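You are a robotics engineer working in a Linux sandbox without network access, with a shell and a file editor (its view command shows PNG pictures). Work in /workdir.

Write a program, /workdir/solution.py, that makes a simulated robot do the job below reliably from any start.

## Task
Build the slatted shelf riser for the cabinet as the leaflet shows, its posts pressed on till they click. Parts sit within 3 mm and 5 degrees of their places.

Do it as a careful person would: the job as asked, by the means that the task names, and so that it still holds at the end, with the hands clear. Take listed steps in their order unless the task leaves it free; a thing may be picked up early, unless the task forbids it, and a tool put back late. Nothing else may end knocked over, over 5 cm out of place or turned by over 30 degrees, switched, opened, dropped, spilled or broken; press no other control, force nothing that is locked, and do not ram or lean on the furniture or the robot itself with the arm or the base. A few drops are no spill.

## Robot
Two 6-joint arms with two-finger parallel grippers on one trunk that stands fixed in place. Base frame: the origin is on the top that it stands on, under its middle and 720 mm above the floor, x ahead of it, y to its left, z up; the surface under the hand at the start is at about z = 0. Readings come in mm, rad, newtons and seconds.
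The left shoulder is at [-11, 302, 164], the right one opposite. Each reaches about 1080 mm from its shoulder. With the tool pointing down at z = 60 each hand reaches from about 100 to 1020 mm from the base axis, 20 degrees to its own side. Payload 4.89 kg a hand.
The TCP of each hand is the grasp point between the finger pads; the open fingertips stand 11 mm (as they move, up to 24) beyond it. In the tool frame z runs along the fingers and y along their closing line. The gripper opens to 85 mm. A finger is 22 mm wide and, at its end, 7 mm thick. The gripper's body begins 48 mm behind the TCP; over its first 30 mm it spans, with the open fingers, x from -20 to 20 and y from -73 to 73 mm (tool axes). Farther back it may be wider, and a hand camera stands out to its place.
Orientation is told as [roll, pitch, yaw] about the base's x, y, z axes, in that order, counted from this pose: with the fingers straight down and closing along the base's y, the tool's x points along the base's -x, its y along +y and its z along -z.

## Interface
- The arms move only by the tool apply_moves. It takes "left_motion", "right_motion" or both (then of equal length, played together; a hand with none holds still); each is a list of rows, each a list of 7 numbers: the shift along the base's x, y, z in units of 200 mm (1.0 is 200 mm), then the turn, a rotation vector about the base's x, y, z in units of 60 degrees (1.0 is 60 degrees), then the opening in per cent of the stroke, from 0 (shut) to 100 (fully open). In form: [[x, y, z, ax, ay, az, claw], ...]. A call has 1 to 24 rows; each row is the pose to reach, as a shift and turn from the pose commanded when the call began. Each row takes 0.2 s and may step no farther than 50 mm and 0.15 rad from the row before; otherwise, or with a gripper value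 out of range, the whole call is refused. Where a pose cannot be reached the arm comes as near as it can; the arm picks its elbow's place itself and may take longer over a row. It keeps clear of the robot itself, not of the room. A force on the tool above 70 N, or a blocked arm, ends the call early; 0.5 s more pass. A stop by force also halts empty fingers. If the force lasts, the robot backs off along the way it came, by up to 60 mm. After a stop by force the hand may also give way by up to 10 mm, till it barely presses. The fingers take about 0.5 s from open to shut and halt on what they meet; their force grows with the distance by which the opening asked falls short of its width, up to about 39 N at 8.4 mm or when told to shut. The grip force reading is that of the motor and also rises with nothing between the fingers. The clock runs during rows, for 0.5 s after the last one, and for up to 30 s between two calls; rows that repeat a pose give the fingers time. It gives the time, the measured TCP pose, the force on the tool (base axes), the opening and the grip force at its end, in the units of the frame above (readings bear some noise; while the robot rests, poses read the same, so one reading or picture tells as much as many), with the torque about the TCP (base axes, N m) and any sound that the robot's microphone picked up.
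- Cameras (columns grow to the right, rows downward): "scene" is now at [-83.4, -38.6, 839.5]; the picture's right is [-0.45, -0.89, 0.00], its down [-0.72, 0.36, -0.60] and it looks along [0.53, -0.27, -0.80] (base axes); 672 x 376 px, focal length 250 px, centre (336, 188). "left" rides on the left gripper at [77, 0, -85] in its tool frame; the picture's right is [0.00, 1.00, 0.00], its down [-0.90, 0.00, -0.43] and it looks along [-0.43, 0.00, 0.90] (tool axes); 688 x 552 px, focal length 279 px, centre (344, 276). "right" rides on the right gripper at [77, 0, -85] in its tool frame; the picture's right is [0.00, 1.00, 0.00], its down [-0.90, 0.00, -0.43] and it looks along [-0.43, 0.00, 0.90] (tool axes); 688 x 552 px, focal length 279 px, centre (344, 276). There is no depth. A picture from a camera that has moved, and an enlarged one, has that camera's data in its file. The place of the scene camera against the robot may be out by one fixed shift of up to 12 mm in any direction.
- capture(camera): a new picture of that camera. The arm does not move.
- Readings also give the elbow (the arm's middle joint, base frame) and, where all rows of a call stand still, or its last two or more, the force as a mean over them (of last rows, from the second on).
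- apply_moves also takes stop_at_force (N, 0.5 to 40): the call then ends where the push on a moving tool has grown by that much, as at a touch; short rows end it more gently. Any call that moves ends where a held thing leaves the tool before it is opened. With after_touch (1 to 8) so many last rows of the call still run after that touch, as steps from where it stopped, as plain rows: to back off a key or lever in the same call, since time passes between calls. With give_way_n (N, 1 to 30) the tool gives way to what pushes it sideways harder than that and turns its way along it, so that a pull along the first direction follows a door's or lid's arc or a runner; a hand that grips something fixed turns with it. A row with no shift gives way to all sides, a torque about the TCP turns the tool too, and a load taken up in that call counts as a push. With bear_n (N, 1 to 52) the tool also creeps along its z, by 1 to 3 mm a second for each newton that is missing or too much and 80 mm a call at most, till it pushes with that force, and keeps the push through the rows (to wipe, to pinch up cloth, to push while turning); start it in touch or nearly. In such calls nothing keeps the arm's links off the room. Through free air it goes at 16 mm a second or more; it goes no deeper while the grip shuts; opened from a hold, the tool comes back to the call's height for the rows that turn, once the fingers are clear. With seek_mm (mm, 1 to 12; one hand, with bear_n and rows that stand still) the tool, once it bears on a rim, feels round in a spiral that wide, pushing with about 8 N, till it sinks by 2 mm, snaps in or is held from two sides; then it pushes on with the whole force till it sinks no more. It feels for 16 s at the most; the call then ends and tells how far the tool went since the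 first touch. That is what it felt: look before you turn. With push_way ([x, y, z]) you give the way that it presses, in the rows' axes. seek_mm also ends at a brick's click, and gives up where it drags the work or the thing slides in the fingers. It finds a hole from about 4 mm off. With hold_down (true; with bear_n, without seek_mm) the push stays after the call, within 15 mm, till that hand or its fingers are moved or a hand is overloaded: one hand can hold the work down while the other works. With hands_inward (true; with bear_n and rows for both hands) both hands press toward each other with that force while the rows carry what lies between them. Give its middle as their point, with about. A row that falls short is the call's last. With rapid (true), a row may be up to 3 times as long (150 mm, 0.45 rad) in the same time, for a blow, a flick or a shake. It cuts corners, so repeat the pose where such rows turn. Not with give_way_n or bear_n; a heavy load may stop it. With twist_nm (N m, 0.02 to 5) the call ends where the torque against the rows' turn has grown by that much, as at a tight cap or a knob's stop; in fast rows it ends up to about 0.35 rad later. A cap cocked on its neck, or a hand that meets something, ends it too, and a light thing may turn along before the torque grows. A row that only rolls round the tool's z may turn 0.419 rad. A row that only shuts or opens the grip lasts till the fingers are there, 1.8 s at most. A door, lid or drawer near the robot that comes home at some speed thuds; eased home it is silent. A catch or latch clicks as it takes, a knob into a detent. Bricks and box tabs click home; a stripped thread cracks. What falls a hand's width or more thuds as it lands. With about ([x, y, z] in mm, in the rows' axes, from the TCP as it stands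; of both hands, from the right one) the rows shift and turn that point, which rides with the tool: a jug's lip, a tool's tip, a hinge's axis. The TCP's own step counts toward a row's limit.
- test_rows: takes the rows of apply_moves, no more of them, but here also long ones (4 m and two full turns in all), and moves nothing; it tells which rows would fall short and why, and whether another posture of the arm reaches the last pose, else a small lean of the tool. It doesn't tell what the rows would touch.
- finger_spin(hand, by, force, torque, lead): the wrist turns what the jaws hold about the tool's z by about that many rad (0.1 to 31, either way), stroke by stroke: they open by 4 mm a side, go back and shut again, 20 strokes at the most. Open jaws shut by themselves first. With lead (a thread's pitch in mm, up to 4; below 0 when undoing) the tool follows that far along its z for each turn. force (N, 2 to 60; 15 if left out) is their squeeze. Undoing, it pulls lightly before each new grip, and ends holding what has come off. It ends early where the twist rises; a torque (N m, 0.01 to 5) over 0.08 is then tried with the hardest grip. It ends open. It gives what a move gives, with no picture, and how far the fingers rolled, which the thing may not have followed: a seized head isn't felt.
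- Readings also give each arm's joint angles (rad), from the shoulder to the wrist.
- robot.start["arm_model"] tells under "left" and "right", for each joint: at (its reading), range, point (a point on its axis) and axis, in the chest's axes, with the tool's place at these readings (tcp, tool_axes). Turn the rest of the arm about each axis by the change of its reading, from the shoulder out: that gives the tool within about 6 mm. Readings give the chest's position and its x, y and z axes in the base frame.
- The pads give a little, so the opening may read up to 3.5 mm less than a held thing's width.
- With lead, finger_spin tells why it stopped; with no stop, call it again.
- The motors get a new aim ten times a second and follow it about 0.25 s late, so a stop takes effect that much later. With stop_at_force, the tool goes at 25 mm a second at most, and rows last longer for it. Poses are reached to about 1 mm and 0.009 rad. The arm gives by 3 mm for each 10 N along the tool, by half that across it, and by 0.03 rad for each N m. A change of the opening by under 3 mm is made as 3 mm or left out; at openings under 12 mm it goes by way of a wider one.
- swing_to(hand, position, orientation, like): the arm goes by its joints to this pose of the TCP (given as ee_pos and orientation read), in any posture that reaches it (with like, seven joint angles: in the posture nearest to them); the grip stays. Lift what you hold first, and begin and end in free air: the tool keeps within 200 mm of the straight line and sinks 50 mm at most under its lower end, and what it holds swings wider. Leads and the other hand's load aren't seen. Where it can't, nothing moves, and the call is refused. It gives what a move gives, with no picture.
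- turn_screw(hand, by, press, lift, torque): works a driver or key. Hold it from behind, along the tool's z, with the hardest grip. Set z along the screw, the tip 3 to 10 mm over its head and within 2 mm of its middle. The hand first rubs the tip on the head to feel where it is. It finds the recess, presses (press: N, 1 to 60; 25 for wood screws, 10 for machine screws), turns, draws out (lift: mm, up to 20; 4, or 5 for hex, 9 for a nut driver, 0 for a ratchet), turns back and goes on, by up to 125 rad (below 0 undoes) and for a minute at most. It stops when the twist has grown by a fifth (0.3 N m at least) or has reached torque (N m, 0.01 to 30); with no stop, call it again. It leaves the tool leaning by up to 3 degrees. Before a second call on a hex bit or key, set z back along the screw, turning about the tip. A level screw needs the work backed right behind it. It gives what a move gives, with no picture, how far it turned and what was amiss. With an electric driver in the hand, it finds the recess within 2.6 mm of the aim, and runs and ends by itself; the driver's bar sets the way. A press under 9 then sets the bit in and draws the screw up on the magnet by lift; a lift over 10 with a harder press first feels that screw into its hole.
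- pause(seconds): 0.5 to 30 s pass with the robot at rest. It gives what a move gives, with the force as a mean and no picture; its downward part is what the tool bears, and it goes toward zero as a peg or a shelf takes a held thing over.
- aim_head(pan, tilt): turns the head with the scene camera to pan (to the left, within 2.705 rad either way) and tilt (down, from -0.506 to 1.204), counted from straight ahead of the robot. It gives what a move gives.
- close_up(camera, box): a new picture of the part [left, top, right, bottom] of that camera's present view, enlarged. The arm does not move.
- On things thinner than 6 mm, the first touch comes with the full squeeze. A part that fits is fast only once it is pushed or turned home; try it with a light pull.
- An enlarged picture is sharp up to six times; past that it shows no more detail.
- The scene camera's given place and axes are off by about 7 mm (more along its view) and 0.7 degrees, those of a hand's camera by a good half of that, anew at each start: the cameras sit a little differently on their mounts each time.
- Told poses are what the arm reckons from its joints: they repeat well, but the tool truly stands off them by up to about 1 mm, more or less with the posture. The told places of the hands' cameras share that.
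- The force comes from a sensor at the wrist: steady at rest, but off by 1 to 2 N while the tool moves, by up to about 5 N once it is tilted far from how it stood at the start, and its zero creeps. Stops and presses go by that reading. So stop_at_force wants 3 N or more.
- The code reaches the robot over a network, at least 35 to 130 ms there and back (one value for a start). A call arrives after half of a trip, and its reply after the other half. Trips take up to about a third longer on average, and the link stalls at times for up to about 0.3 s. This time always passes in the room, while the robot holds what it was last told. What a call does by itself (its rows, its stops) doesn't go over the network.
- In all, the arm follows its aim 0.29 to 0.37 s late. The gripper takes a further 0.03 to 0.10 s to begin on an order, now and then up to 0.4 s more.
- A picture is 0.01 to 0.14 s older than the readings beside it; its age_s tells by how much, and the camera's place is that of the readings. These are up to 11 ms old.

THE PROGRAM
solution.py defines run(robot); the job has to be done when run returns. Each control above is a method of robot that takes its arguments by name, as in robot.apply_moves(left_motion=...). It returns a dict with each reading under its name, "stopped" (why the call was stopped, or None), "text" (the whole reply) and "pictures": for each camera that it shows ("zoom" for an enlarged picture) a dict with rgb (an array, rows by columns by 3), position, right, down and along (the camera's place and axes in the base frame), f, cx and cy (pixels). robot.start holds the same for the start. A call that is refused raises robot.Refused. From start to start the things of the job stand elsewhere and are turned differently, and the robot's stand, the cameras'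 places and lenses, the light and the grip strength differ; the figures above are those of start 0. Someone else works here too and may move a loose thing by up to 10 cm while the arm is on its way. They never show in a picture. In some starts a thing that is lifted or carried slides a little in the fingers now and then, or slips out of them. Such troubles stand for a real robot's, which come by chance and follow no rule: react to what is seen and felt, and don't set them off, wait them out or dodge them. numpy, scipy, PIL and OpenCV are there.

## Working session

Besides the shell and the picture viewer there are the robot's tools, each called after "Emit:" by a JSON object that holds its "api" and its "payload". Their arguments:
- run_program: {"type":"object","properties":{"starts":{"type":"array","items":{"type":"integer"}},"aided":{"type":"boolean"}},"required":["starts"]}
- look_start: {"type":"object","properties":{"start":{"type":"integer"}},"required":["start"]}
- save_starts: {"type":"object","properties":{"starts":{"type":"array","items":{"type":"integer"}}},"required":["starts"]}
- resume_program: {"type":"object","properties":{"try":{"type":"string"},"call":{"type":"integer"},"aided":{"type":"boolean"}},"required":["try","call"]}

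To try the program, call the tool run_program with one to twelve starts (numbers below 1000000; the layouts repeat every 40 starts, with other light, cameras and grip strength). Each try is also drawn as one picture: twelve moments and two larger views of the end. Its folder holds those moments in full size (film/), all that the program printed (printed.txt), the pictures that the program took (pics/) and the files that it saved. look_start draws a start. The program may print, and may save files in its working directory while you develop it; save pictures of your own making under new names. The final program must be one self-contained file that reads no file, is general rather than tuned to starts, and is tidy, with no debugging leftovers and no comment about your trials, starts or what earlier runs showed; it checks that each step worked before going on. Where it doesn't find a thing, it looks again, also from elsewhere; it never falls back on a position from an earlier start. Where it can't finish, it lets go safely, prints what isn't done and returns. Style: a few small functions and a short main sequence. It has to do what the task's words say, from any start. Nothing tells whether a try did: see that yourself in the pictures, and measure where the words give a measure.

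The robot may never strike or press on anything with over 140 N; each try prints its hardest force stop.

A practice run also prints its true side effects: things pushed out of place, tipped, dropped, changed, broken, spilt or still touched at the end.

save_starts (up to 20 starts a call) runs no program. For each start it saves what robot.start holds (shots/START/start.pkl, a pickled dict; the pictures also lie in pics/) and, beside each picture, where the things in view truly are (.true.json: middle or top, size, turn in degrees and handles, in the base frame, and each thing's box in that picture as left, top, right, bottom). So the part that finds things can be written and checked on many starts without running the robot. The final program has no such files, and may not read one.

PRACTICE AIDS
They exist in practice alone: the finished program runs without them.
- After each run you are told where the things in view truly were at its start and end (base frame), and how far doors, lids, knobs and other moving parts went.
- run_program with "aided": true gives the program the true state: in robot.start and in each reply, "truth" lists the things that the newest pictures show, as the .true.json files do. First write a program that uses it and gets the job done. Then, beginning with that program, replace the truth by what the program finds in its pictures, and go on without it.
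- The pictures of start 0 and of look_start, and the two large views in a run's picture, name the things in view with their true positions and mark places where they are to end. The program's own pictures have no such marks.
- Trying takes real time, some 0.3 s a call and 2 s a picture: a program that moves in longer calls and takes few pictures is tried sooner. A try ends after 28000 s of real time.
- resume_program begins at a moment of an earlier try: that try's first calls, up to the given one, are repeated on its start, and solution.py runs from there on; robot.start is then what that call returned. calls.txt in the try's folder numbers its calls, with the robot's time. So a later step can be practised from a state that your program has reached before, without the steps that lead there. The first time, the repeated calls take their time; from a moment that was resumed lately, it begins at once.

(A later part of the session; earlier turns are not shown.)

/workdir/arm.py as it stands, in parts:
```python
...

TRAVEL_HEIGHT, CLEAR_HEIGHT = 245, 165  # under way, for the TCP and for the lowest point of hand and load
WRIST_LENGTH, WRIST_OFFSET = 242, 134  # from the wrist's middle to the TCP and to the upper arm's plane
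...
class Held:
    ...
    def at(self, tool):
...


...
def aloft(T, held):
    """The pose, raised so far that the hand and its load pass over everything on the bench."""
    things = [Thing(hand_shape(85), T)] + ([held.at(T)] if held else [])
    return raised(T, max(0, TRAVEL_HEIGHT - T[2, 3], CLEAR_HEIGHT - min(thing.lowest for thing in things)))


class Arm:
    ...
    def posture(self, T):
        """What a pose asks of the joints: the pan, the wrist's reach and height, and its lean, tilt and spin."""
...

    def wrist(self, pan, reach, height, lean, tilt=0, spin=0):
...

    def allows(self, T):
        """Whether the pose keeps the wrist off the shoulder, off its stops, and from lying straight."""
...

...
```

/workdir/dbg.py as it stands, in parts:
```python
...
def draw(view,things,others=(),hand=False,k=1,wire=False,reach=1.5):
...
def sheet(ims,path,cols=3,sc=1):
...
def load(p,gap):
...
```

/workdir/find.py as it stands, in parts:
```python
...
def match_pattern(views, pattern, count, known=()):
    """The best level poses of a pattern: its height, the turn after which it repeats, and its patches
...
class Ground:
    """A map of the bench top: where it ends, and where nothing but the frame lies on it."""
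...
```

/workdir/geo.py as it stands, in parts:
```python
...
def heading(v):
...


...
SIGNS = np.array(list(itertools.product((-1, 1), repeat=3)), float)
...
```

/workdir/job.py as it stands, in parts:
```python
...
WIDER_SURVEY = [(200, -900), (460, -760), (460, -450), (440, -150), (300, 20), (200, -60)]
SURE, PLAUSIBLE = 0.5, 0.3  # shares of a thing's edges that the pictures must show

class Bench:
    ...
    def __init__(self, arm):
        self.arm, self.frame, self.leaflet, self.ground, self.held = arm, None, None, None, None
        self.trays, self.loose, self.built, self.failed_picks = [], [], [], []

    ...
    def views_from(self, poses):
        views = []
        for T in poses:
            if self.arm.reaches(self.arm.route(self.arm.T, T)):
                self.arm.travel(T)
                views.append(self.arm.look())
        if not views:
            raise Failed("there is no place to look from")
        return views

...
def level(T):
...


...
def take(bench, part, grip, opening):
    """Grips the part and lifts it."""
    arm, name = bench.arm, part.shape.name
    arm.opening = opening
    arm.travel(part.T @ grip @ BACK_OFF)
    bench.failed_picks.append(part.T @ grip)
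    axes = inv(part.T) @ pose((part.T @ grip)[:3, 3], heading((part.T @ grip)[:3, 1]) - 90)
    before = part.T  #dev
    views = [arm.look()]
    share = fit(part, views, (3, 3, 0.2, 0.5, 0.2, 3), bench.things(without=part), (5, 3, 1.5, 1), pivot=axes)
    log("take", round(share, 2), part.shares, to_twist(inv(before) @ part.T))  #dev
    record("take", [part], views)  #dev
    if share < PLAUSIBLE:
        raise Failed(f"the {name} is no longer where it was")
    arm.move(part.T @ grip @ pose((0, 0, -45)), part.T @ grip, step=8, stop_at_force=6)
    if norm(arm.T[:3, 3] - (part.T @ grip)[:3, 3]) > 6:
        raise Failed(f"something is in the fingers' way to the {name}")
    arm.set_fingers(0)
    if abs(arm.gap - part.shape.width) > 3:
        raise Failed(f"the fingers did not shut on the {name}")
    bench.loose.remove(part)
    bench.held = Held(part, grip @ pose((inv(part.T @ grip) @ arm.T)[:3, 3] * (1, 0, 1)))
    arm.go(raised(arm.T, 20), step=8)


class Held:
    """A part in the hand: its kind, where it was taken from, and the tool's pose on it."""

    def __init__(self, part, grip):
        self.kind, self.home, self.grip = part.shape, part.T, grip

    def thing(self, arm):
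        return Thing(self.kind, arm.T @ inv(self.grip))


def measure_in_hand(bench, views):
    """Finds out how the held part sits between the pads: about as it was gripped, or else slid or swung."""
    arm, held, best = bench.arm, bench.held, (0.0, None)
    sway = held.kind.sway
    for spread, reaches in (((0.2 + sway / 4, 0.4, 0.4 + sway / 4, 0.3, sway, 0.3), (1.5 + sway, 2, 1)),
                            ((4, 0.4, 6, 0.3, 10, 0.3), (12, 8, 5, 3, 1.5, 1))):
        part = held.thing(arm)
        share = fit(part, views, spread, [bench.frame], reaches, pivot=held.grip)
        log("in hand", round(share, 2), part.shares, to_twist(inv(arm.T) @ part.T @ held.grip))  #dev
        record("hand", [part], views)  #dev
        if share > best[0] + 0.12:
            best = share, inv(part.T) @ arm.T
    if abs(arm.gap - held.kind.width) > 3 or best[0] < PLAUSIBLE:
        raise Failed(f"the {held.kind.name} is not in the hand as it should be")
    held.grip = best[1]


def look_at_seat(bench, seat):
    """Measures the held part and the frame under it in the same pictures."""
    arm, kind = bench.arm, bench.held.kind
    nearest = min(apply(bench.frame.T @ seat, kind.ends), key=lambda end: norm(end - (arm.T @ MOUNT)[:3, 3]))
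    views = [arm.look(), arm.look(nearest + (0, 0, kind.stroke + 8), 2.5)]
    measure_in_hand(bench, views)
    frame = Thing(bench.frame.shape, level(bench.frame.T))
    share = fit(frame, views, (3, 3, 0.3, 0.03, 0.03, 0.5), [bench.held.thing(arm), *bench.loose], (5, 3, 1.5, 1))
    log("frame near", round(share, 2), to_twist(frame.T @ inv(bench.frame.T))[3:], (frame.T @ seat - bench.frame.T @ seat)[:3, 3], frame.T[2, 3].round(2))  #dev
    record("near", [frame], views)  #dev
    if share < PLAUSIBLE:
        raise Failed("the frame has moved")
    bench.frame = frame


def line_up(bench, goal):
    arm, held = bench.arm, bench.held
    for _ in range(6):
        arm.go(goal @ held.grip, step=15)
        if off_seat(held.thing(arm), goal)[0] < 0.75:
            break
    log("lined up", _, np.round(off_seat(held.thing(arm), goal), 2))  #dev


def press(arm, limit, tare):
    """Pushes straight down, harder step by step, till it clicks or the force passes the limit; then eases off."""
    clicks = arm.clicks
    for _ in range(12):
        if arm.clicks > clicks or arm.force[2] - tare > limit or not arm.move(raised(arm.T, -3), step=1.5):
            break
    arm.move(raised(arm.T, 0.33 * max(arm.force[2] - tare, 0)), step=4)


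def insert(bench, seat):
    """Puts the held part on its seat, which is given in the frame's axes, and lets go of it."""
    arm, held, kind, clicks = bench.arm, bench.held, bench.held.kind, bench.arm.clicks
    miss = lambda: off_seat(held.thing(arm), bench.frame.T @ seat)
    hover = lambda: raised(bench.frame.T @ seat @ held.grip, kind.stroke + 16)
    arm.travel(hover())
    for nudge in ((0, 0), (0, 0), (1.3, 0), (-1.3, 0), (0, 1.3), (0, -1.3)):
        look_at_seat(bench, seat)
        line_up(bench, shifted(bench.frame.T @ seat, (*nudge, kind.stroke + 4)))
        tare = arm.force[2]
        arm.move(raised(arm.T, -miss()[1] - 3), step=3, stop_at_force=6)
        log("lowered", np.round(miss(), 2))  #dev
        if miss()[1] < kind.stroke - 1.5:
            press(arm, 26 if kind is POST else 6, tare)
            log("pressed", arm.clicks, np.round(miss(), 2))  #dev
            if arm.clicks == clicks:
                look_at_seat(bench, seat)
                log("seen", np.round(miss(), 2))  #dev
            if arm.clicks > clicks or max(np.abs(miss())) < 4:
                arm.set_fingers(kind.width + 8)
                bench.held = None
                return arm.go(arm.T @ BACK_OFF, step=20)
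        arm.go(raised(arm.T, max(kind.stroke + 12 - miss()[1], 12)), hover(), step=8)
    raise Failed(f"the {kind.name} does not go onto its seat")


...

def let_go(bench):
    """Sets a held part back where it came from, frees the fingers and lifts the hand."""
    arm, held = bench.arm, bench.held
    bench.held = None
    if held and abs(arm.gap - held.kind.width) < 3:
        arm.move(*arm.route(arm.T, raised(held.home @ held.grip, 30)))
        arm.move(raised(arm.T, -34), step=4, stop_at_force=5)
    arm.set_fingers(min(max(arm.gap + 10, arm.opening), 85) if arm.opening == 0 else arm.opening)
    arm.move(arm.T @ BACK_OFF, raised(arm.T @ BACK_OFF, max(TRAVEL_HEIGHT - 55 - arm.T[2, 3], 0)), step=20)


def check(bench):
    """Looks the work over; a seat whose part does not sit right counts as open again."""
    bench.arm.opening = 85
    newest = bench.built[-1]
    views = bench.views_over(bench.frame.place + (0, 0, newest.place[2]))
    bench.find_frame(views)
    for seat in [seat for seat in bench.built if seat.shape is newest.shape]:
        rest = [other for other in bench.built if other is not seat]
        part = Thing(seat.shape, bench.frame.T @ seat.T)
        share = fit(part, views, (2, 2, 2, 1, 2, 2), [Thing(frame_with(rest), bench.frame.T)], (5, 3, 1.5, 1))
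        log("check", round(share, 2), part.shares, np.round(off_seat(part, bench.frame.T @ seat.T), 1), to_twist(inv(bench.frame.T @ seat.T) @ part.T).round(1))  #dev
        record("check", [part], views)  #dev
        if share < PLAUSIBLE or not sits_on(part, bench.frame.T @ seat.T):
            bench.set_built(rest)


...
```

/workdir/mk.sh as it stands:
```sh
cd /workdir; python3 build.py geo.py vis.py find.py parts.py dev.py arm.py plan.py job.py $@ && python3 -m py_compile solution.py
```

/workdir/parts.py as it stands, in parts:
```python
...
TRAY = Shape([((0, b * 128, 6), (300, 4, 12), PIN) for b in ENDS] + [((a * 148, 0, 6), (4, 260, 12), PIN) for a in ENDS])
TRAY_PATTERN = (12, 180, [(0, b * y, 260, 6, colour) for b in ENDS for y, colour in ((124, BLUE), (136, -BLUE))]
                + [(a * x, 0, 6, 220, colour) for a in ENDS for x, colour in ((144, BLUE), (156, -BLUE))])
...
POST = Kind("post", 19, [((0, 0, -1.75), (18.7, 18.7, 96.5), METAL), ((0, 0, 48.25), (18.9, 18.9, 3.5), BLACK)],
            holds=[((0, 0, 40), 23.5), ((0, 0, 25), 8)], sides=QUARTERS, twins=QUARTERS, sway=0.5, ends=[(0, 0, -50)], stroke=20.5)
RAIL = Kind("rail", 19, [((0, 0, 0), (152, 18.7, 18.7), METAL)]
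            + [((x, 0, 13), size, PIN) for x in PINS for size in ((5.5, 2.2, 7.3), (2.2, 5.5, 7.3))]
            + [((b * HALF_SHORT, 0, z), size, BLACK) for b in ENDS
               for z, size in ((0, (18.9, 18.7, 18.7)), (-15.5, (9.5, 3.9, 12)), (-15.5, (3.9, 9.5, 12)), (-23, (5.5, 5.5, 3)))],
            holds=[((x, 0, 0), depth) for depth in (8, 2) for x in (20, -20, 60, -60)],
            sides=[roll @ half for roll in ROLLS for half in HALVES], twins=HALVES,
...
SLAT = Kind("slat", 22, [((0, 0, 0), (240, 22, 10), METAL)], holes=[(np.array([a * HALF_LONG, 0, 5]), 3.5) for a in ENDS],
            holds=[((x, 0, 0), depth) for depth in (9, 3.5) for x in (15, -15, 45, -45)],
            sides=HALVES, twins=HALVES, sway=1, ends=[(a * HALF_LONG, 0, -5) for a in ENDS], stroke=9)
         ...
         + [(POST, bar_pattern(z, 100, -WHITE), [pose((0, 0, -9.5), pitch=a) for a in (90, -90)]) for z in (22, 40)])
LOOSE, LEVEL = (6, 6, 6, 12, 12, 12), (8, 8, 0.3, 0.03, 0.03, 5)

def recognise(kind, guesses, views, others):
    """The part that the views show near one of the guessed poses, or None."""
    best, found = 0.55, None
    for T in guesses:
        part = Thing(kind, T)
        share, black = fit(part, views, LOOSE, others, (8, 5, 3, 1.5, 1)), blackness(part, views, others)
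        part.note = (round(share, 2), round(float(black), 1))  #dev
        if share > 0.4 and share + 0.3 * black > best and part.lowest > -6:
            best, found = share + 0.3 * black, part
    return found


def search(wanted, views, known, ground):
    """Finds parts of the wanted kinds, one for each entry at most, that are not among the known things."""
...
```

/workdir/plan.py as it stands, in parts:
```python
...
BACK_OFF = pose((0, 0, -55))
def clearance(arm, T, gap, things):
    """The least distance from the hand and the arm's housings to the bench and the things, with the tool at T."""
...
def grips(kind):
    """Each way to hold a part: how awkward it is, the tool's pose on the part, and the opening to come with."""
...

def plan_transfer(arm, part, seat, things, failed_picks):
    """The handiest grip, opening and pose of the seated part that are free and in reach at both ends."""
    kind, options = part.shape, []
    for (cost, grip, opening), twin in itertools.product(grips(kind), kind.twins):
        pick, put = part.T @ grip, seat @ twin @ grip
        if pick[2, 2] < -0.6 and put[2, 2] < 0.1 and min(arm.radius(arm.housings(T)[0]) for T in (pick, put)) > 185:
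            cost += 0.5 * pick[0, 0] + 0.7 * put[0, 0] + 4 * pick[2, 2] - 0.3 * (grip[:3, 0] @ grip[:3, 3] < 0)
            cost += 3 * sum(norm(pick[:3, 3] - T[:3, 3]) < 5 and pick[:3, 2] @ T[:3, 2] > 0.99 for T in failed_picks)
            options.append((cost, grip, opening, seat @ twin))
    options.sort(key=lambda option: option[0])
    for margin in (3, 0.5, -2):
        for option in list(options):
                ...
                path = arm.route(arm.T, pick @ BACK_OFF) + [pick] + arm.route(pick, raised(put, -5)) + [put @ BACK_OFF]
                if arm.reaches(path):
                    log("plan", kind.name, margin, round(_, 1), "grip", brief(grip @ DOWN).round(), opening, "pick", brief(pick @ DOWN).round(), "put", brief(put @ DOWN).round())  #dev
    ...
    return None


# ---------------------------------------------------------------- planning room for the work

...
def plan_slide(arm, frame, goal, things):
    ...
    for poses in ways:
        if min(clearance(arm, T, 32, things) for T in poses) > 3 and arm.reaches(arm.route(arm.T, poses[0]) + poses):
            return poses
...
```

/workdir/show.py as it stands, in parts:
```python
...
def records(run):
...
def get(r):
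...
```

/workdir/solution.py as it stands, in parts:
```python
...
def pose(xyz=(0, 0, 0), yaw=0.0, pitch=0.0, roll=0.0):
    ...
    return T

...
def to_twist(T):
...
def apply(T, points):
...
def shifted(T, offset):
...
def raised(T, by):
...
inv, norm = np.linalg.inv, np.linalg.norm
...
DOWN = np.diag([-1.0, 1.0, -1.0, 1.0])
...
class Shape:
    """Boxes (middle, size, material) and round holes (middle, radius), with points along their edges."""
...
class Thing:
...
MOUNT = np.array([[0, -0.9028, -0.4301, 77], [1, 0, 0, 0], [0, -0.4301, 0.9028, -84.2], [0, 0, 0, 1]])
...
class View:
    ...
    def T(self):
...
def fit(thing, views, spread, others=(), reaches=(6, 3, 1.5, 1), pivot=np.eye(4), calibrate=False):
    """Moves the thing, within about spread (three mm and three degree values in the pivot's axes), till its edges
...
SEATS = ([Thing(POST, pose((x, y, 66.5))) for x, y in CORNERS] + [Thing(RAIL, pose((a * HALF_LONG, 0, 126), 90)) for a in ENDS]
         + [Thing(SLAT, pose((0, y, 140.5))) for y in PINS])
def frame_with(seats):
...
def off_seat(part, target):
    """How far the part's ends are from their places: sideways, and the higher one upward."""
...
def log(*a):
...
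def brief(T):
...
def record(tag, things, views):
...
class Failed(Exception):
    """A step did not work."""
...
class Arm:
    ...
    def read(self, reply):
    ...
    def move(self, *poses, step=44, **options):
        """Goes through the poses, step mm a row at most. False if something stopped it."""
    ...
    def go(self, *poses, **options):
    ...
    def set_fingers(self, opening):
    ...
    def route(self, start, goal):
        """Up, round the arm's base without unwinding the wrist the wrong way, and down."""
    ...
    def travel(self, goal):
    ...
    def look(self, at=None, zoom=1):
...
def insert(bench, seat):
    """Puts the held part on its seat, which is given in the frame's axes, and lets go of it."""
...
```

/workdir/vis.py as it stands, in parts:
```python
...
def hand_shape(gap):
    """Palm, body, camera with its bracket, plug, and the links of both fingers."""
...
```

```bash
cd /workdir && python3 - <<'E'
s=open('plan.py').read()
old=s[s.index("def plan_transfer"):s.index("# ---------------------------------------------------------------- planning room")]
new='''def rank_transfers(arm, part, seat, failed_picks):
    """Each grip, opening and pose of the seated part that the wrist allows, the handiest first."""
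    kind, options = part.shape, []
    for (cost, grip, opening), twin in itertools.product(grips(kind), kind.twins):
        pick, put = part.T @ grip, seat @ twin @ grip
        if pick[2, 2] < -0.6 and put[2, 2] < 0.1 and arm.allows(pick) and arm.allows(put):
            out_of_view = abs(apply(inv(grip), kind.ends)[:, 0].max() - 95)
            cost += 0.5 * pick[0, 0] + 0.7 * put[0, 0] + 4 * pick[2, 2] + 0.015 * out_of_view
            cost += 3 * sum(norm(pick[:3, 3] - T[:3, 3]) < 5 and pick[:3, 2] @ T[:3, 2] > 0.99 for T in failed_picks)
            options.append((cost, grip, opening, seat @ twin))
    return [option[1:] for option in sorted(options, key=lambda option: option[0])]


def plan_transfer(arm, part, seat, things, failed_picks):
    """The handiest grip, opening and pose of the seated part that are free and in reach all the way."""
    options, width = rank_transfers(arm, part, seat, failed_picks), part.shape.width
    for margin in (3, 0.5, -2):
        for grip, opening, target in list(options):
            pick, put = part.T @ grip, target @ grip
            ends = ((pick, opening, [part]), (put, width + 8, []), (pick @ BACK_OFF, opening, []), (put @ BACK_OFF, opening, []))
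            if all(clearance(arm, T, gap, things + more) >= margin for T, gap, more in ends):
                carry = arm.route(pick, raised(put, -5), Held(part, grip))
                path = arm.route(arm.T, pick @ BACK_OFF) + [pick] + carry + [put @ BACK_OFF]
                if all(clearance(arm, T, width, things) > 10 for T in carry[:-1]) and arm.reaches(path):
                    log("plan", part.shape.name, margin, len(path), "grip", brief(grip @ DOWN).round(), opening, "pick", brief(pick @ DOWN).round(), "put", brief(put @ DOWN).round(), arm.posture(put).round())  #dev
                    return grip, opening, target
                log("  r no way", brief(grip @ DOWN).round(), arm.posture(pick).round(), arm.posture(put).round(), round(min(clearance(arm, T, width, things) for T in carry[:-1])))  #dev
                options = [other for other in options if other[0] is not grip or other[2] is not target]
    log("NO PLAN", part.shape.name, brief(part.T))  #dev
    return None


'''
s=s.replace(old,new)
s=s.replace('''        if min(clearance(arm, T, 32, things) for T in poses) > 3 and arm.reaches(arm.route(arm.T, poses[0]) + poses):''','''        free = all(arm.allows(T) and clearance(arm, T, 32, things) > 3 for T in poses)
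        if free and arm.reaches(arm.route(arm.T, poses[0]) + poses):''')
open('plan.py','w').write(s)

s=open('job.py').read()
s=s.replace("self.arm, self.frame, self.leaflet, self.ground, self.held = arm, None, None, None, None","self.arm, self.frame, self.leaflet, self.ground = arm, None, None, None")
s=s.replace('''            if self.arm.reaches(self.arm.route(self.arm.T, T)):
                self.arm.travel(T)
''','''            with suppress(OutOfReach):
                self.arm.travel(T)
''')
a=s.index("class Held:"); b=s.index("def measure_in_hand")
s=s[:a]+s[b:]
s=s.replace("bench.held = Held(","arm.held = Held(")
a=s.index("def measure_in_hand"); b=s.index("def press(arm")
s=s[:a]+'''def measure_in_hand(bench, views):
    """Finds out how the held part sits between the pads: about as it was gripped, or else slid or swung."""
    arm, held, best, grip = bench.arm, bench.arm.held, PLAUSIBLE, None
    sway, slid = held.kind.sway, (4, 0.4, 6, 0.3, 10, 0.3)
    guesses = [(0, (0.2 + sway / 4, 0.4, 0.4 + sway / 4, 0.3, sway, 0.3), (1.5 + sway, 2, 1))]
    guesses += [(swing, slid, (4, 3, 2, 1.5, 1, 1)) for swing in (0, 7, -7)] + [(0, slid, (12, 8, 5, 3, 1.5, 1))]
    for swing, spread, reaches in guesses:
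        part = held.at(arm.T @ pose(pitch=swing))
        share = fit(part, views, spread, [bench.frame], reaches, pivot=held.grip)
        if share > best:  #dev
            log("in hand", round(share, 2), part.shares, to_twist(inv(arm.T) @ part.T @ held.grip), swing, reaches[0])  #dev
            record("hand", [part], views)  #dev
        if share > best:
            best, grip = share + 0.07, inv(part.T) @ arm.T
    if abs(arm.gap - held.kind.width) > 3 or grip is None:
        raise Failed(f"the {held.kind.name} is not in the hand as it should be")
    held.grip = grip


def look_at_seat(bench, seat):
    """Measures the held part and the frame under it in the same pictures."""
    arm, kind = bench.arm, bench.arm.held.kind
    nearest = min(apply(bench.frame.T @ seat, kind.ends), key=lambda end: norm(end - (arm.T @ MOUNT)[:3, 3]))
    views = [arm.look(), arm.look(nearest + (0, 0, kind.stroke + 8), 2.5)]
    measure_in_hand(bench, views)
    frame = Thing(bench.frame.shape, level(bench.frame.T))
    share = fit(frame, views, (3, 3, 0.3, 0.03, 0.03, 0.5), [arm.held.at(arm.T), *bench.loose], (5, 3, 1.5, 1))
    log("frame near", round(share, 2), to_twist(frame.T @ inv(bench.frame.T))[3:], (frame.T @ seat - bench.frame.T @ seat)[:3, 3], frame.T[2, 3].round(2))  #dev
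    record("near", [frame], views)  #dev
    if share < PLAUSIBLE:
        raise Failed("the frame has moved")
    bench.frame = frame


def line_up(arm, goal):
    for _ in range(6):
        arm.go(goal @ arm.held.grip, step=15)
        if off_seat(arm.held.at(arm.T), goal)[0] < 0.75:
            break
    log("lined up", _, np.round(off_seat(arm.held.at(arm.T), goal), 2))  #dev


'''+s[b:]
s=s.replace('''    arm, held, kind, clicks = bench.arm, bench.held, bench.held.kind, bench.arm.clicks
    miss = lambda: off_seat(held.thing(arm), bench.frame.T @ seat)''','''    arm, held, kind, clicks = bench.arm, bench.arm.held, bench.arm.held.kind, bench.arm.clicks
    miss = lambda: off_seat(held.at(arm.T), bench.frame.T @ seat)''')
s=s.replace('''    for nudge in ((0, 0), (0, 0), (1.3, 0), (-1.3, 0), (0, 1.3), (0, -1.3)):
        look_at_seat(bench, seat)
        line_up(bench, shifted(bench.frame.T @ seat, (*nudge, kind.stroke + 4)))''','''    for x, y, yaw in NUDGES:
        look_at_seat(bench, seat)
        line_up(arm, bench.frame.T @ seat @ pose((x, y, kind.stroke + 4), yaw))''')
s=s.replace('''                bench.held = None
                return''','''                arm.held = None
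                return''')
s=s.replace('''SURE, PLAUSIBLE =''','''NUDGES = [(0, 0, 0), (0, 0, 0), (1.6, 0, 0), (-1.6, 0, 0), (0, 1.6, 0), (0, -1.6, 0), (0, 0, 1.4), (0, 0, -1.4)]
SURE, PLAUSIBLE =''')
a=s.index("def let_go"); b=s.index("def check")
s=s[:a]+'''def let_go(arm):
    """Sets a held part down, where it came from if it can, frees the fingers and lifts the hand."""
    held = arm.held
    if held and abs(arm.gap - held.kind.width) < 3:
        with suppress(Failed):
            arm.travel(raised(held.home @ held.grip, 25))
            line_up(arm, raised(held.home, 20))
        arm.move(raised(arm.T, -held.at(arm.T).lowest - 3), step=4, stop_at_force=5)
    arm.held = None
    arm.set_fingers(arm.opening or min(arm.gap + 10, 85))
    arm.move(arm.T @ BACK_OFF, aloft(arm.T @ BACK_OFF, None), step=20)


'''+s[b:]
s=s.replace("let_go(bench)\n    raise","let_go(bench.arm)\n        if bench.arm.jolts > 1:\n            break\n    raise").replace("let_go(bench)","let_go(bench.arm)")
open('job.py','w').write(s)
E
sh mk.sh; grep -n "bench.held\|\.thing(" job.py plan.py; python3 -m pyflakes solution.py 2>/dev/null | head
```

```text
(no output)
```

```bash
cd /workdir && cat > t_plan.py <<'E'
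import os; os.chdir('/tmp'); import sys; sys.path.insert(0,'/workdir')
import solution as S, pickle, numpy as np, time
S.LOG=sys.stdout
class R:
    start=pickle.load(open('/workdir/shots/16/start.pkl','rb'))
    def test_rows(self,**k): return {'text':'ok'}
arm=S.Arm(R(),'right')
print(arm.posture(arm.T), np.degrees(R.start['right_joint angles']))
frame=S.Thing(S.frame_with(S.SEATS[:5]),S.pose((375,-518,0),87.7))
things=[frame,S.Thing(S.TRAY,S.pose((326,-782,0))),S.Thing(S.TRAY,S.pose((324,-224,0))),S.Thing(S.Shape([((40,0,141),(80,440,282),3)]),S.pose((523,-497,0),pitch=20))]
part=S.Thing(S.RAIL,S.pose((363,-900,23),148,3,57))
t=time.time()
seat=frame.T@S.SEATS[5].T
print(len(S.rank_transfers(arm,part,seat,[])))
grip,op,target=S.plan_transfer(arm,part,seat,things,[])
print(time.time()-t)
h=S.Held(part,grip)
for T in arm.route(target@grip,part.T@grip,h): print(S.brief(T@S.DOWN).round(),arm.posture(T).round(),round(h.at(T).lowest),round(S.clearance(arm,T,19,things)))
for g,o,tg in S.rank_transfers(arm,part,seat,[])[:60:2]:
    print(S.brief(g@S.DOWN).round(),o,arm.posture(tg@g).round(),[round(S.clearance(arm,T,gap,things+more),1) for T,gap,more in ((part.T@g,o,[part]),(tg@g,27,[]))])
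E
python3 t_plan.py
```

```text
[-27.64 330.49 498.2    0.05  -0.03  27.64] [-27.67 -21.72   0.   120.49  98.78  90.01 -27.67]
288
plan rail 3 16 grip [-20. 16. 0. 0. 0. -90.] 34 pick [375. -917. 37. 148. 3. -33.] put [360. -391. 126. -2. 0. -90.] [22. 389. 126. 90. -66. -90.]
0.3889632225036621
[ 360. -391.  248.   -2.    0.  -90.] [ 22. 389. 248.  90. -66. -90.] 224 108
[ 343. -449.  252.  -35.  -14.  -83.] [  5. 430. 281.  79. -51. -96.] 210 88
[ 341. -489.  245.  -72.  -24.  -71.] [ -12.  471.  318.   68.  -36. -102.] 191 34
[ 364. -537.  245. -111.  -26.  -56.] [ -29.  511.  367.   57.  -21. -108.] 187 58
[ 399. -620.  245. -149.  -21.  -43.] [ -46.  552.  411.   46.   -6. -114.] 192 90
[ 415. -751.  245.  178.  -10.  -35.] [ -63.  593.  440.   35.    8. -120.] 204 47
[ 375. -917.  245.  148.    3.  -33.] [ -81.  634.  448.   24.   23. -125.] 211 23
[ 375. -917.   37.  148.    3.  -33.] [ -81.  634.  240.   24.   23. -125.] 3 -2
[-20.  16.   0. 180.   0.  90.] 34 [-56. 388. 126.  90.  37.  90.] [np.float64(3.3), np.float64(-27.8)]
[ 20.  16.   0.   0.   0. -90.] 34 [ 20. 420. 126.  90. -68. -90.] [np.float64(-2.8), np.float64(44.6)]
[-20.  16.   0.   0.   0. -90.] 34 [ 22. 389. 126.  90. -66. -90.] [np.float64(3.3), np.float64(44.6)]
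[-20.  16.   0. 180.   0.  90.] 34 [ 22. 389. 126.  90. -66.  90.] [np.float64(3.3), np.float64(44.6)]
[-60.  16.   0. 180.   0.  90.] 34 [-51. 424. 126.  90.  41.  90.] [np.float64(5.8), np.float64(-27.8)]
[-15.  18.   0. 165.   0.  90.] 34 [-64. 327. 126.  90.  43.  90.] [np.float64(3.5), np.float64(-34.0)]
[  15.   18.    0. -165.    0.   90.] 34 [-52. 409. 126.  90.  25.  90.] [np.float64(-2.8), np.float64(-34.0)]
[-20.  22.   0. 180.   0.  90.] 34 [-56. 392. 126.  90.  36.  90.] [np.float64(5.9), np.float64(-28.7)]
[-20.  16.   0.   0.   0. -90.] 26 [ 22. 389. 126.  90. -66. -90.] [np.float64(0.4), np.float64(44.6)]
[ 20.  22.   0. 180.   0.  90.] 34 [-61. 358. 126.  90.  31.  90.] [np.float64(-1.8), np.float64(-28.7)]
[ 25.  18.   0. -15.   0. -90.] 34 [ 16. 473. 126.  90. -57. -90.] [np.float64(-2.8), np.float64(32.6)]
[ -25.   18.    0. -165.    0.   90.] 26 [-48. 445. 126.  90.  29.  90.] [np.float64(3.0), np.float64(-34.0)]
[-60.  16.   0. 180.   0.  90.] 26 [-51. 424. 126.  90.  41.  90.] [np.float64(3.6), np.float64(-27.8)]
[-15.  18.   0. 165.   0.  90.] 26 [-64. 327. 126.  90.  43.  90.] [np.float64(0.4), np.float64(-34.0)]
[-15.  18.   0. -15.   0. -90.] 34 [ 18. 439. 126.  90. -55. -90.] [np.float64(3.5), np.float64(43.7)]
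[  15.   18.    0. -165.    0.   90.] 26 [-52. 409. 126.  90.  25.  90.] [np.float64(-1.6), np.float64(-34.0)]
[-60.  16.   0. 180.   0.  90.] 34 [ 25. 359. 126.  90. -63.  90.] [np.float64(5.8), np.float64(4.6)]
[-15.  18.   0. 165.   0.  90.] 34 [ 18. 439. 126.  90. -55.  90.] [np.float64(3.5), np.float64(43.7)]
[ 25.  18.   0. 165.   0.  90.] 26 [-71. 294. 126.  90.  36.  90.] [np.float64(-1.2), np.float64(-34.0)]
[ 20.  16.   0.   0.   0. -90.] 26 [-61. 354. 126.  90.  31. -90.] [np.float64(-1.4), np.float64(-27.8)]
[ 60.  16.   0. 180.   0.  90.] 34 [ 18. 453. 126.  90. -70.  90.] [np.float64(4.0), np.float64(4.6)]
[ -30.   18.    0. -150.    0.   90.] 34 [-41. 494. 126.  90.  22.  90.] [np.float64(3.1), np.float64(-10.5)]
[ 25.  18.   0. 165.   0.  90.] 34 [ 16. 473. 126.  90. -57.  90.] [np.float64(-2.8), np.float64(24.0)]
[  55.   18.    0. -165.    0.   90.] 34 [-57. 373. 126.  90.  21.  90.] [np.float64(4.9), np.float64(-34.0)]
[ -26.   24.    0. -165.    0.   90.] 34 [-49. 450. 126.  90.  29.  90.] [np.float64(4.9), np.float64(-28.0)]
[-60.  22.   0. 180.   0.  90.] 34 [-52. 427. 126.  90.  40.  90.] [np.float64(5.9), np.float64(-28.7)]
[ 20.  22.   0. 180.   0.  90.] 34 [ 21. 424. 126.  90. -67.  90.] [np.float64(-1.8), np.float64(44.6)]
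[-14.  24.   0. 165.   0.  90.] 34 [-65. 330. 126.  90.  42.  90.] [np.float64(4.9), np.float64(-28.0)]
[ 15.  18.   0.  15.   0. -90.] 34 [-52. 409. 126.  90.  25. -90.] [np.float64(-2.8), np.float64(-34.0)]
[-15.  18.   0. -15.   0. -90.] 26 [ 18. 439. 126.  90. -55. -90.] [np.float64(0.4), np.float64(43.7)]
```

```bash
cd /workdir && python3 - <<'E'
s=open('plan.py').read()
s=s.replace("if all(clearance(arm, T, width, things) > 10 for T in carry[:-1]) and arm.reaches(path):","if arm.reaches(path):")
s=s.replace(", round(min(clearance(arm, T, width, things) for T in carry[:-1])))  #dev",")  #dev")
open('plan.py','w').write(s)
s=open('arm.py').read()
s=s.replace("TRAVEL_HEIGHT, CLEAR_HEIGHT = 245, 165  # under way, for the TCP and for the lowest point of hand and load","TRAVEL_HEIGHT, WRIST_HEIGHT, LOAD_HEIGHT = 245, 350, 165  # under way: the TCP, the wrist, and what hangs lowest")
s=s.replace('''    things = [Thing(hand_shape(85), T)] + ([held.at(T)] if held else [])
    return raised(T, max(0, TRAVEL_HEIGHT - T[2, 3], CLEAR_HEIGHT - min(thing.lowest for thing in things)))''','''    wrist, lowest = apply(T, (0, 0, -WRIST_LENGTH)), (held.at(T) if held else Thing(hand_shape(85), T)).lowest
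    return raised(T, max(0, TRAVEL_HEIGHT - T[2, 3], WRIST_HEIGHT - wrist[2], LOAD_HEIGHT - lowest))''')
s=s.replace("the hand and its load pass","the wrist, the hand and its load pass")
open('arm.py','w').write(s)
E
sh mk.sh; python3 t_plan.py | head -12
cat > t_search.py <<'E'
# re-run the finder on the first survey of recorded runs
from show import *
import time
for run in sys.argv[1:]:
    R=records(run); i=next(i for i,r in enumerate(R) if r['tag']=='loose'); old,vs=get(R[i]); fr,_=get(R[i-1])
    g=Ground(vs,apply(fr[0].T,SIGNS*(126,101,0)))
    trays=[Thing(TRAY,pose((*T[:2,3],0),heading(T[:3,0]))) for T in match_pattern(vs,TRAY_PATTERN,2)]
    t=time.time(); f=search([POST]*4+[RAIL]*2+[SLAT]*5,vs,fr+trays,g)
    print(run,len(old),len(f),round(time.time()-t),' '.join(f"{p.shape.name[0]}{p.note}{min(norm(p.place-o.place) for o in old):.1f}".replace(' ','') for p in f),flush=True)
E
python3 t_search.py 015_start{16,14,26,28} 013_start7 & python3 t_search.py 015_start{37,11,36,18} 013_start2 013_start22; wait
```

```text
[-27.64 330.49 498.2    0.05  -0.03  27.64] [-27.67 -21.72   0.   120.49  98.78  90.01 -27.67]
288
plan rail 3 16 grip [-20. 16. 0. 0. 0. -90.] 34 pick [375. -917. 37. 148. 3. -33.] put [360. -391. 126. -2. 0. -90.] [22. 389. 126. 90. -66. -90.]
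0.5492627620697021
[ 360. -391.  350.   -2.    0.  -90.] [ 22. 389. 350.  90. -66. -90.] 325 108
[ 343. -449.  337.  -35.  -14.  -83.] [  5. 430. 366.  79. -51. -96.] 295 108
[ 341. -489.  310.  -72.  -24.  -71.] [ -12.  471.  383.   68.  -36. -102.] 255 82
[ 364. -537.  277. -111.  -26.  -56.] [ -29.  511.  399.   57.  -21. -108.] 219 87
[ 399. -620.  249. -149.  -21.  -43.] [ -46.  552.  415.   46.   -6. -114.] 196 90
[ 415. -751.  245.  178.  -10.  -35.] [ -63.  593.  440.   35.    8. -120.] 204 47
[ 375. -917.  245.  148.    3.  -33.] [ -81.  634.  448.   24.   23. -125.] 211 23
[ 375. -917.   37.  148.    3.  -33.] [ -81.  634.  240.   24.   23. -125.] 3 -2
015_start16 11 11 8 p(0.51,0.6)0.0 p(0.69,0.7)0.0 p(0.7,0.6)0.0 p(0.82,0.7)0.0 s(0.92,0.0)0.0 s(0.9,0.0)0.0 s(0.85,0.0)0.0 s(0.88,0.0)0.0 s(0.81,0.0)0.0 r(0.73,1.8)0.1 r(0.53,1.8)0.3
015_start37 11 11 9 p(0.61,0.6)0.1 p(0.85,0.7)0.0 p(0.8,0.5)0.0 p(0.7,0.4)0.0 s(0.81,0.0)0.0 s(0.96,0.0)0.0 s(0.92,0.0)0.0 s(0.97,0.0)0.0 s(0.88,0.0)0.0 r(0.88,3.2)0.2 r(0.75,3.6)0.1
015_start14 11 11 8 p(0.71,0.5)0.0 p(0.63,0.5)0.0 p(0.82,0.7)0.0 p(0.73,0.3)0.0 s(0.88,0.0)0.0 s(0.99,0.0)0.0 s(0.92,0.0)0.0 s(0.93,0.0)0.0 s(0.98,0.0)0.0 r(0.78,3.3)0.1 r(0.77,2.3)0.5
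015_start11 10 10 17 p(0.85,0.7)0.0 p(0.79,0.5)0.0 p(0.75,0.4)0.0 p(0.75,0.4)0.0 s(0.89,0.0)0.0 s(0.98,0.0)0.0 s(0.96,0.0)0.0 s(0.89,0.0)0.0 r(0.75,2.3)0.0 r(0.75,3.1)0.0
015_start26 11 11 8 p(0.81,0.7)0.0 p(0.81,0.6)0.0 p(0.82,0.6)0.0 p(0.85,0.5)0.0 s(0.92,0.0)0.0 s(0.99,0.0)0.0 s(0.99,0.0)0.0 s(0.96,0.0)0.0 s(0.95,0.0)0.0 r(0.78,3.1)0.2 r(0.69,4.7)0.1
015_start36 11 11 8 p(0.66,0.6)0.0 p(0.74,0.6)0.0 p(0.75,0.6)0.0 p(0.76,0.5)0.0 s(0.92,0.0)0.0 s(0.89,0.0)0.0 s(0.89,0.0)0.0 s(0.87,0.0)0.0 s(0.88,0.0)0.0 r(0.77,-0.4)0.1 r(0.76,0.0)0.1
015_start28 11 11 8 p(0.83,0.7)0.0 p(0.86,0.6)0.0 p(0.81,0.6)0.0 p(0.77,0.5)0.0 s(0.97,0.0)0.0 s(0.99,0.0)0.0 s(0.9,0.0)0.0 s(0.97,0.0)0.0 s(0.9,0.0)0.0 r(0.78,1.6)0.0 r(0.97,2.6)0.1
015_start18 11 11 9 p(0.81,0.7)0.0 p(0.66,0.7)0.0 p(0.65,0.6)0.0 p(0.78,0.5)0.0 s(0.91,0.0)0.0 s(0.98,0.0)0.0 s(0.92,0.0)0.0 s(0.86,0.0)0.0 s(0.78,0.0)0.0 r(0.78,0.8)0.1 r(0.79,0.5)0.0
013_start7 11 11 10 p(0.59,0.6)0.0 p(0.63,0.5)0.0 p(0.57,0.6)0.0 p(0.8,0.7)0.0 s(0.89,0.0)0.0 s(0.9,0.0)0.0 s(0.86,0.0)0.0 s(0.76,0.0)0.0 s(0.86,0.0)0.0 r(0.77,2.7)0.1 r(0.67,2.9)0.0
013_start2 11 10 13 p(0.7,0.7)0.0 p(0.56,0.7)0.0 p(0.59,0.7)0.0 p(0.67,0.6)0.0 s(0.85,0.0)0.0 s(0.94,0.0)0.0 s(0.83,0.0)0.0 s(0.82,0.0)0.0 r(0.79,2.1)0.1 r(0.71,3.5)0.1
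013_start22 11 11 8 p(0.7,0.6)0.0 p(0.67,0.7)0.0 p(0.79,0.7)0.0 p(0.7,0.7)0.1 s(0.95,0.0)0.0 s(0.98,0.0)0.0 s(0.89,0.0)0.0 s(0.9,0.0)0.0 s(0.9,0.0)0.0 r(0.8,1.1)0.1 r(0.74,3.4)0.1
```

```bash
cd /workdir && grep -h "^loose" runs/013_start2/log.txt runs/015_start11/log.txt | cut -c1-420; python3 - <<'E'
from show import *
ims=[]
for run in ('013_start2','015_start11'):
    R=records(run); i=next(i for i,r in enumerate(R) if r['tag']=='loose'); old,vs=get(R[i])
    v=min(vs,key=lambda v:-v.T[1,3]); ims.append(draw(v,old,wire=True))
sheet(ims,'/tmp/o.png',2)
E
```

```text
loose post[358,-640,53,94,0,0](0.74,0.7) post[363,-698,53,4,0,1](0.61,0.7) post[259,-647,53,93,0,0](0.66,0.7) post[263,-703,53,88,5,0](0.74,0.6) slat[323,-61,18,0,0,3](0.85,0.0) slat[323,-108,18,0,0,3](0.94,0.0) slat[324,-249,18,0,0,2](0.83,0.0) slat[324,-155,18,0,0,46](0.41,0.0) slat[324,-202,18,-180,0,-3](0.82,0.0) rail[310,-858,27,25,-3,-4](0.84,1.3) rail[224,-742,21,14,4,-70](0.71,2.0)
loose rail[310,-859,27,25,-3,-4](0.76,2.0)
loose rail[222,-740,18,14,3,-90](0.76,3.7)
loose slat[325,-155,18,0,0,-1](0.85,0.0)
loose post[255,-742,54,91,0,0](0.88,0.7) post[355,-738,53,4,0,0](0.8,0.5) post[258,-801,54,89,0,0](0.77,0.4) post[357,-798,53,2,0,0](0.75,0.4) slat[307,-314,19,0,0,1](0.89,0.0) slat[307,-174,19,0,0,1](0.98,0.0) slat[307,-361,19,180,0,-1](0.96,0.0) slat[307,-267,19,0,0,0](0.89,0.0) rail[311,-920,31,2,0,-2](0.73,2.2) rail[348,-864,31,172,0,1](0.76,3.1)
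loose rail[348,-863,31,172,0,0](0.77,4.5)
loose rail[311,-919,31,2,0,0](0.74,4.3)
loose slat[307,-220,19,180,0,0](0.82,0.0)
```

View /tmp/o.png

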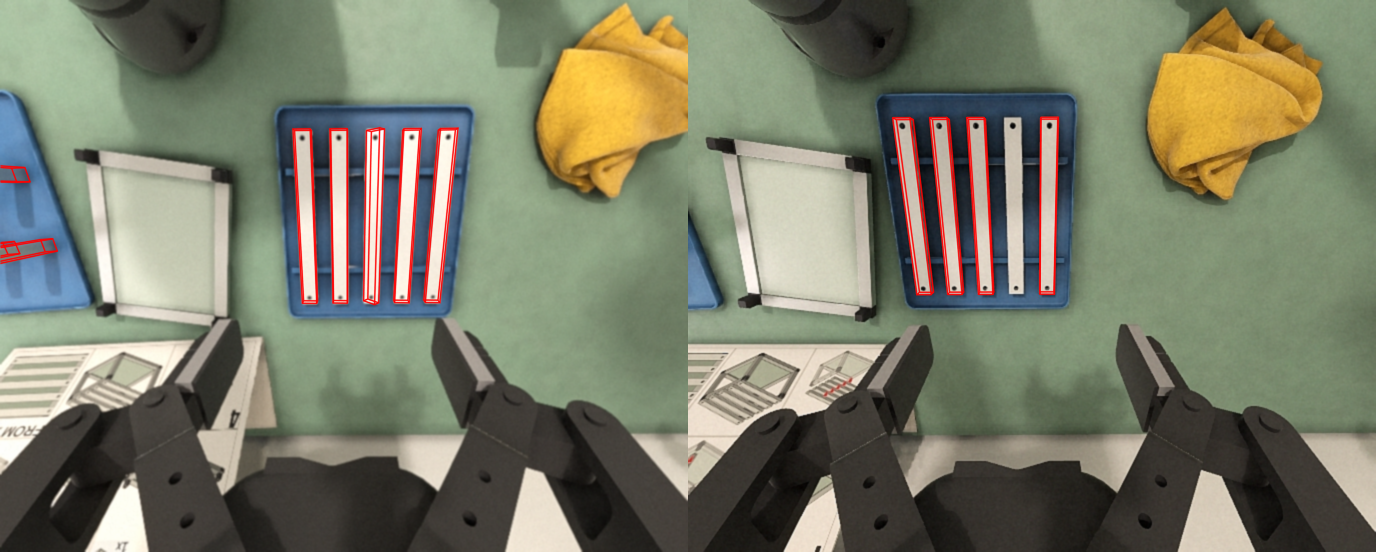

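```bash
cd /workdir && python3 - <<'E'
s=open('parts.py').read()
s=s.replace("LOOSE, LEVEL = (6, 6, 6, 12, 12, 12), (8, 8, 0.3, 0.03, 0.03, 5)","LEVEL, LYING, ASKEW = (8, 8, 0.3, 0.03, 0.03, 5), (6, 6, 6, 2, 2, 6), (6, 6, 6, 12, 12, 12)")
s=s.replace('''    for T in guesses:
        part = Thing(kind, T)
        share, black = fit(part, views, LOOSE,''','''    for T, spread in itertools.product(guesses, (LYING, ASKEW)):
        part = Thing(kind, T)
        share, black = fit(part, views, spread,''')
open('parts.py','w').write(s)
E
grep -n LOOSE *.py | grep -v solution; python3 t_search.py 015_start{16,14} 013_start7 & python3 t_search.py 015_start11 013_start2 013_start22; wait; sh mk.sh
```

```text
015_start11 10 11 13 p(0.88,0.7)0.0 p(0.79,0.5)0.0 p(0.76,0.4)0.1 p(0.75,0.4)0.0 s(0.89,0.0)0.0 s(0.98,0.0)0.0 s(0.96,0.0)0.0 s(0.89,0.0)0.0 s(0.87,0.0)46.8 r(0.75,2.3)0.0 r(0.75,3.1)0.0
015_start16 11 11 13 p(0.51,0.6)0.0 p(0.69,0.7)0.0 p(0.71,0.6)0.0 p(0.82,0.7)0.0 s(0.92,0.0)0.0 s(0.91,0.0)0.0 s(0.85,0.0)0.0 s(0.88,0.0)0.0 s(0.82,0.0)0.0 r(0.73,1.8)0.1 r(0.53,1.8)0.3
015_start14 11 11 13 p(0.71,0.5)0.0 p(0.63,0.5)0.0 p(0.82,0.7)0.0 p(0.73,0.3)0.0 s(0.88,0.0)0.0 s(0.99,0.0)0.0 s(0.92,0.0)0.0 s(0.93,0.0)0.0 s(0.98,0.0)0.0 r(0.78,3.3)0.1 r(0.77,2.3)0.5
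013_start2 11 11 14 p(0.71,0.7)0.1 p(0.57,0.7)0.1 p(0.6,0.7)0.0 p(0.7,0.6)0.3 s(0.85,0.0)0.1 s(0.94,0.0)0.1 s(0.83,0.0)0.0 s(0.94,0.0)0.6 s(0.82,0.0)0.0 r(0.79,2.1)0.1 r(0.71,3.5)0.1
013_start22 11 11 12 p(0.7,0.6)0.0 p(0.67,0.7)0.0 p(0.79,0.7)0.0 p(0.69,0.7)0.1 s(0.97,0.0)0.2 s(0.98,0.0)0.0 s(0.9,0.0)0.0 s(0.91,0.0)0.0 s(0.9,0.0)0.0 r(0.8,1.1)0.1 r(0.74,3.4)0.1
013_start7 11 11 13 p(0.59,0.6)0.0 p(0.63,0.5)0.0 p(0.61,0.6)0.1 p(0.81,0.7)0.1 s(0.89,0.0)0.0 s(0.9,0.0)0.0 s(0.86,0.0)0.0 s(0.76,0.0)0.0 s(0.87,0.0)0.0 r(0.77,2.7)0.1 r(0.67,2.9)0.0
```

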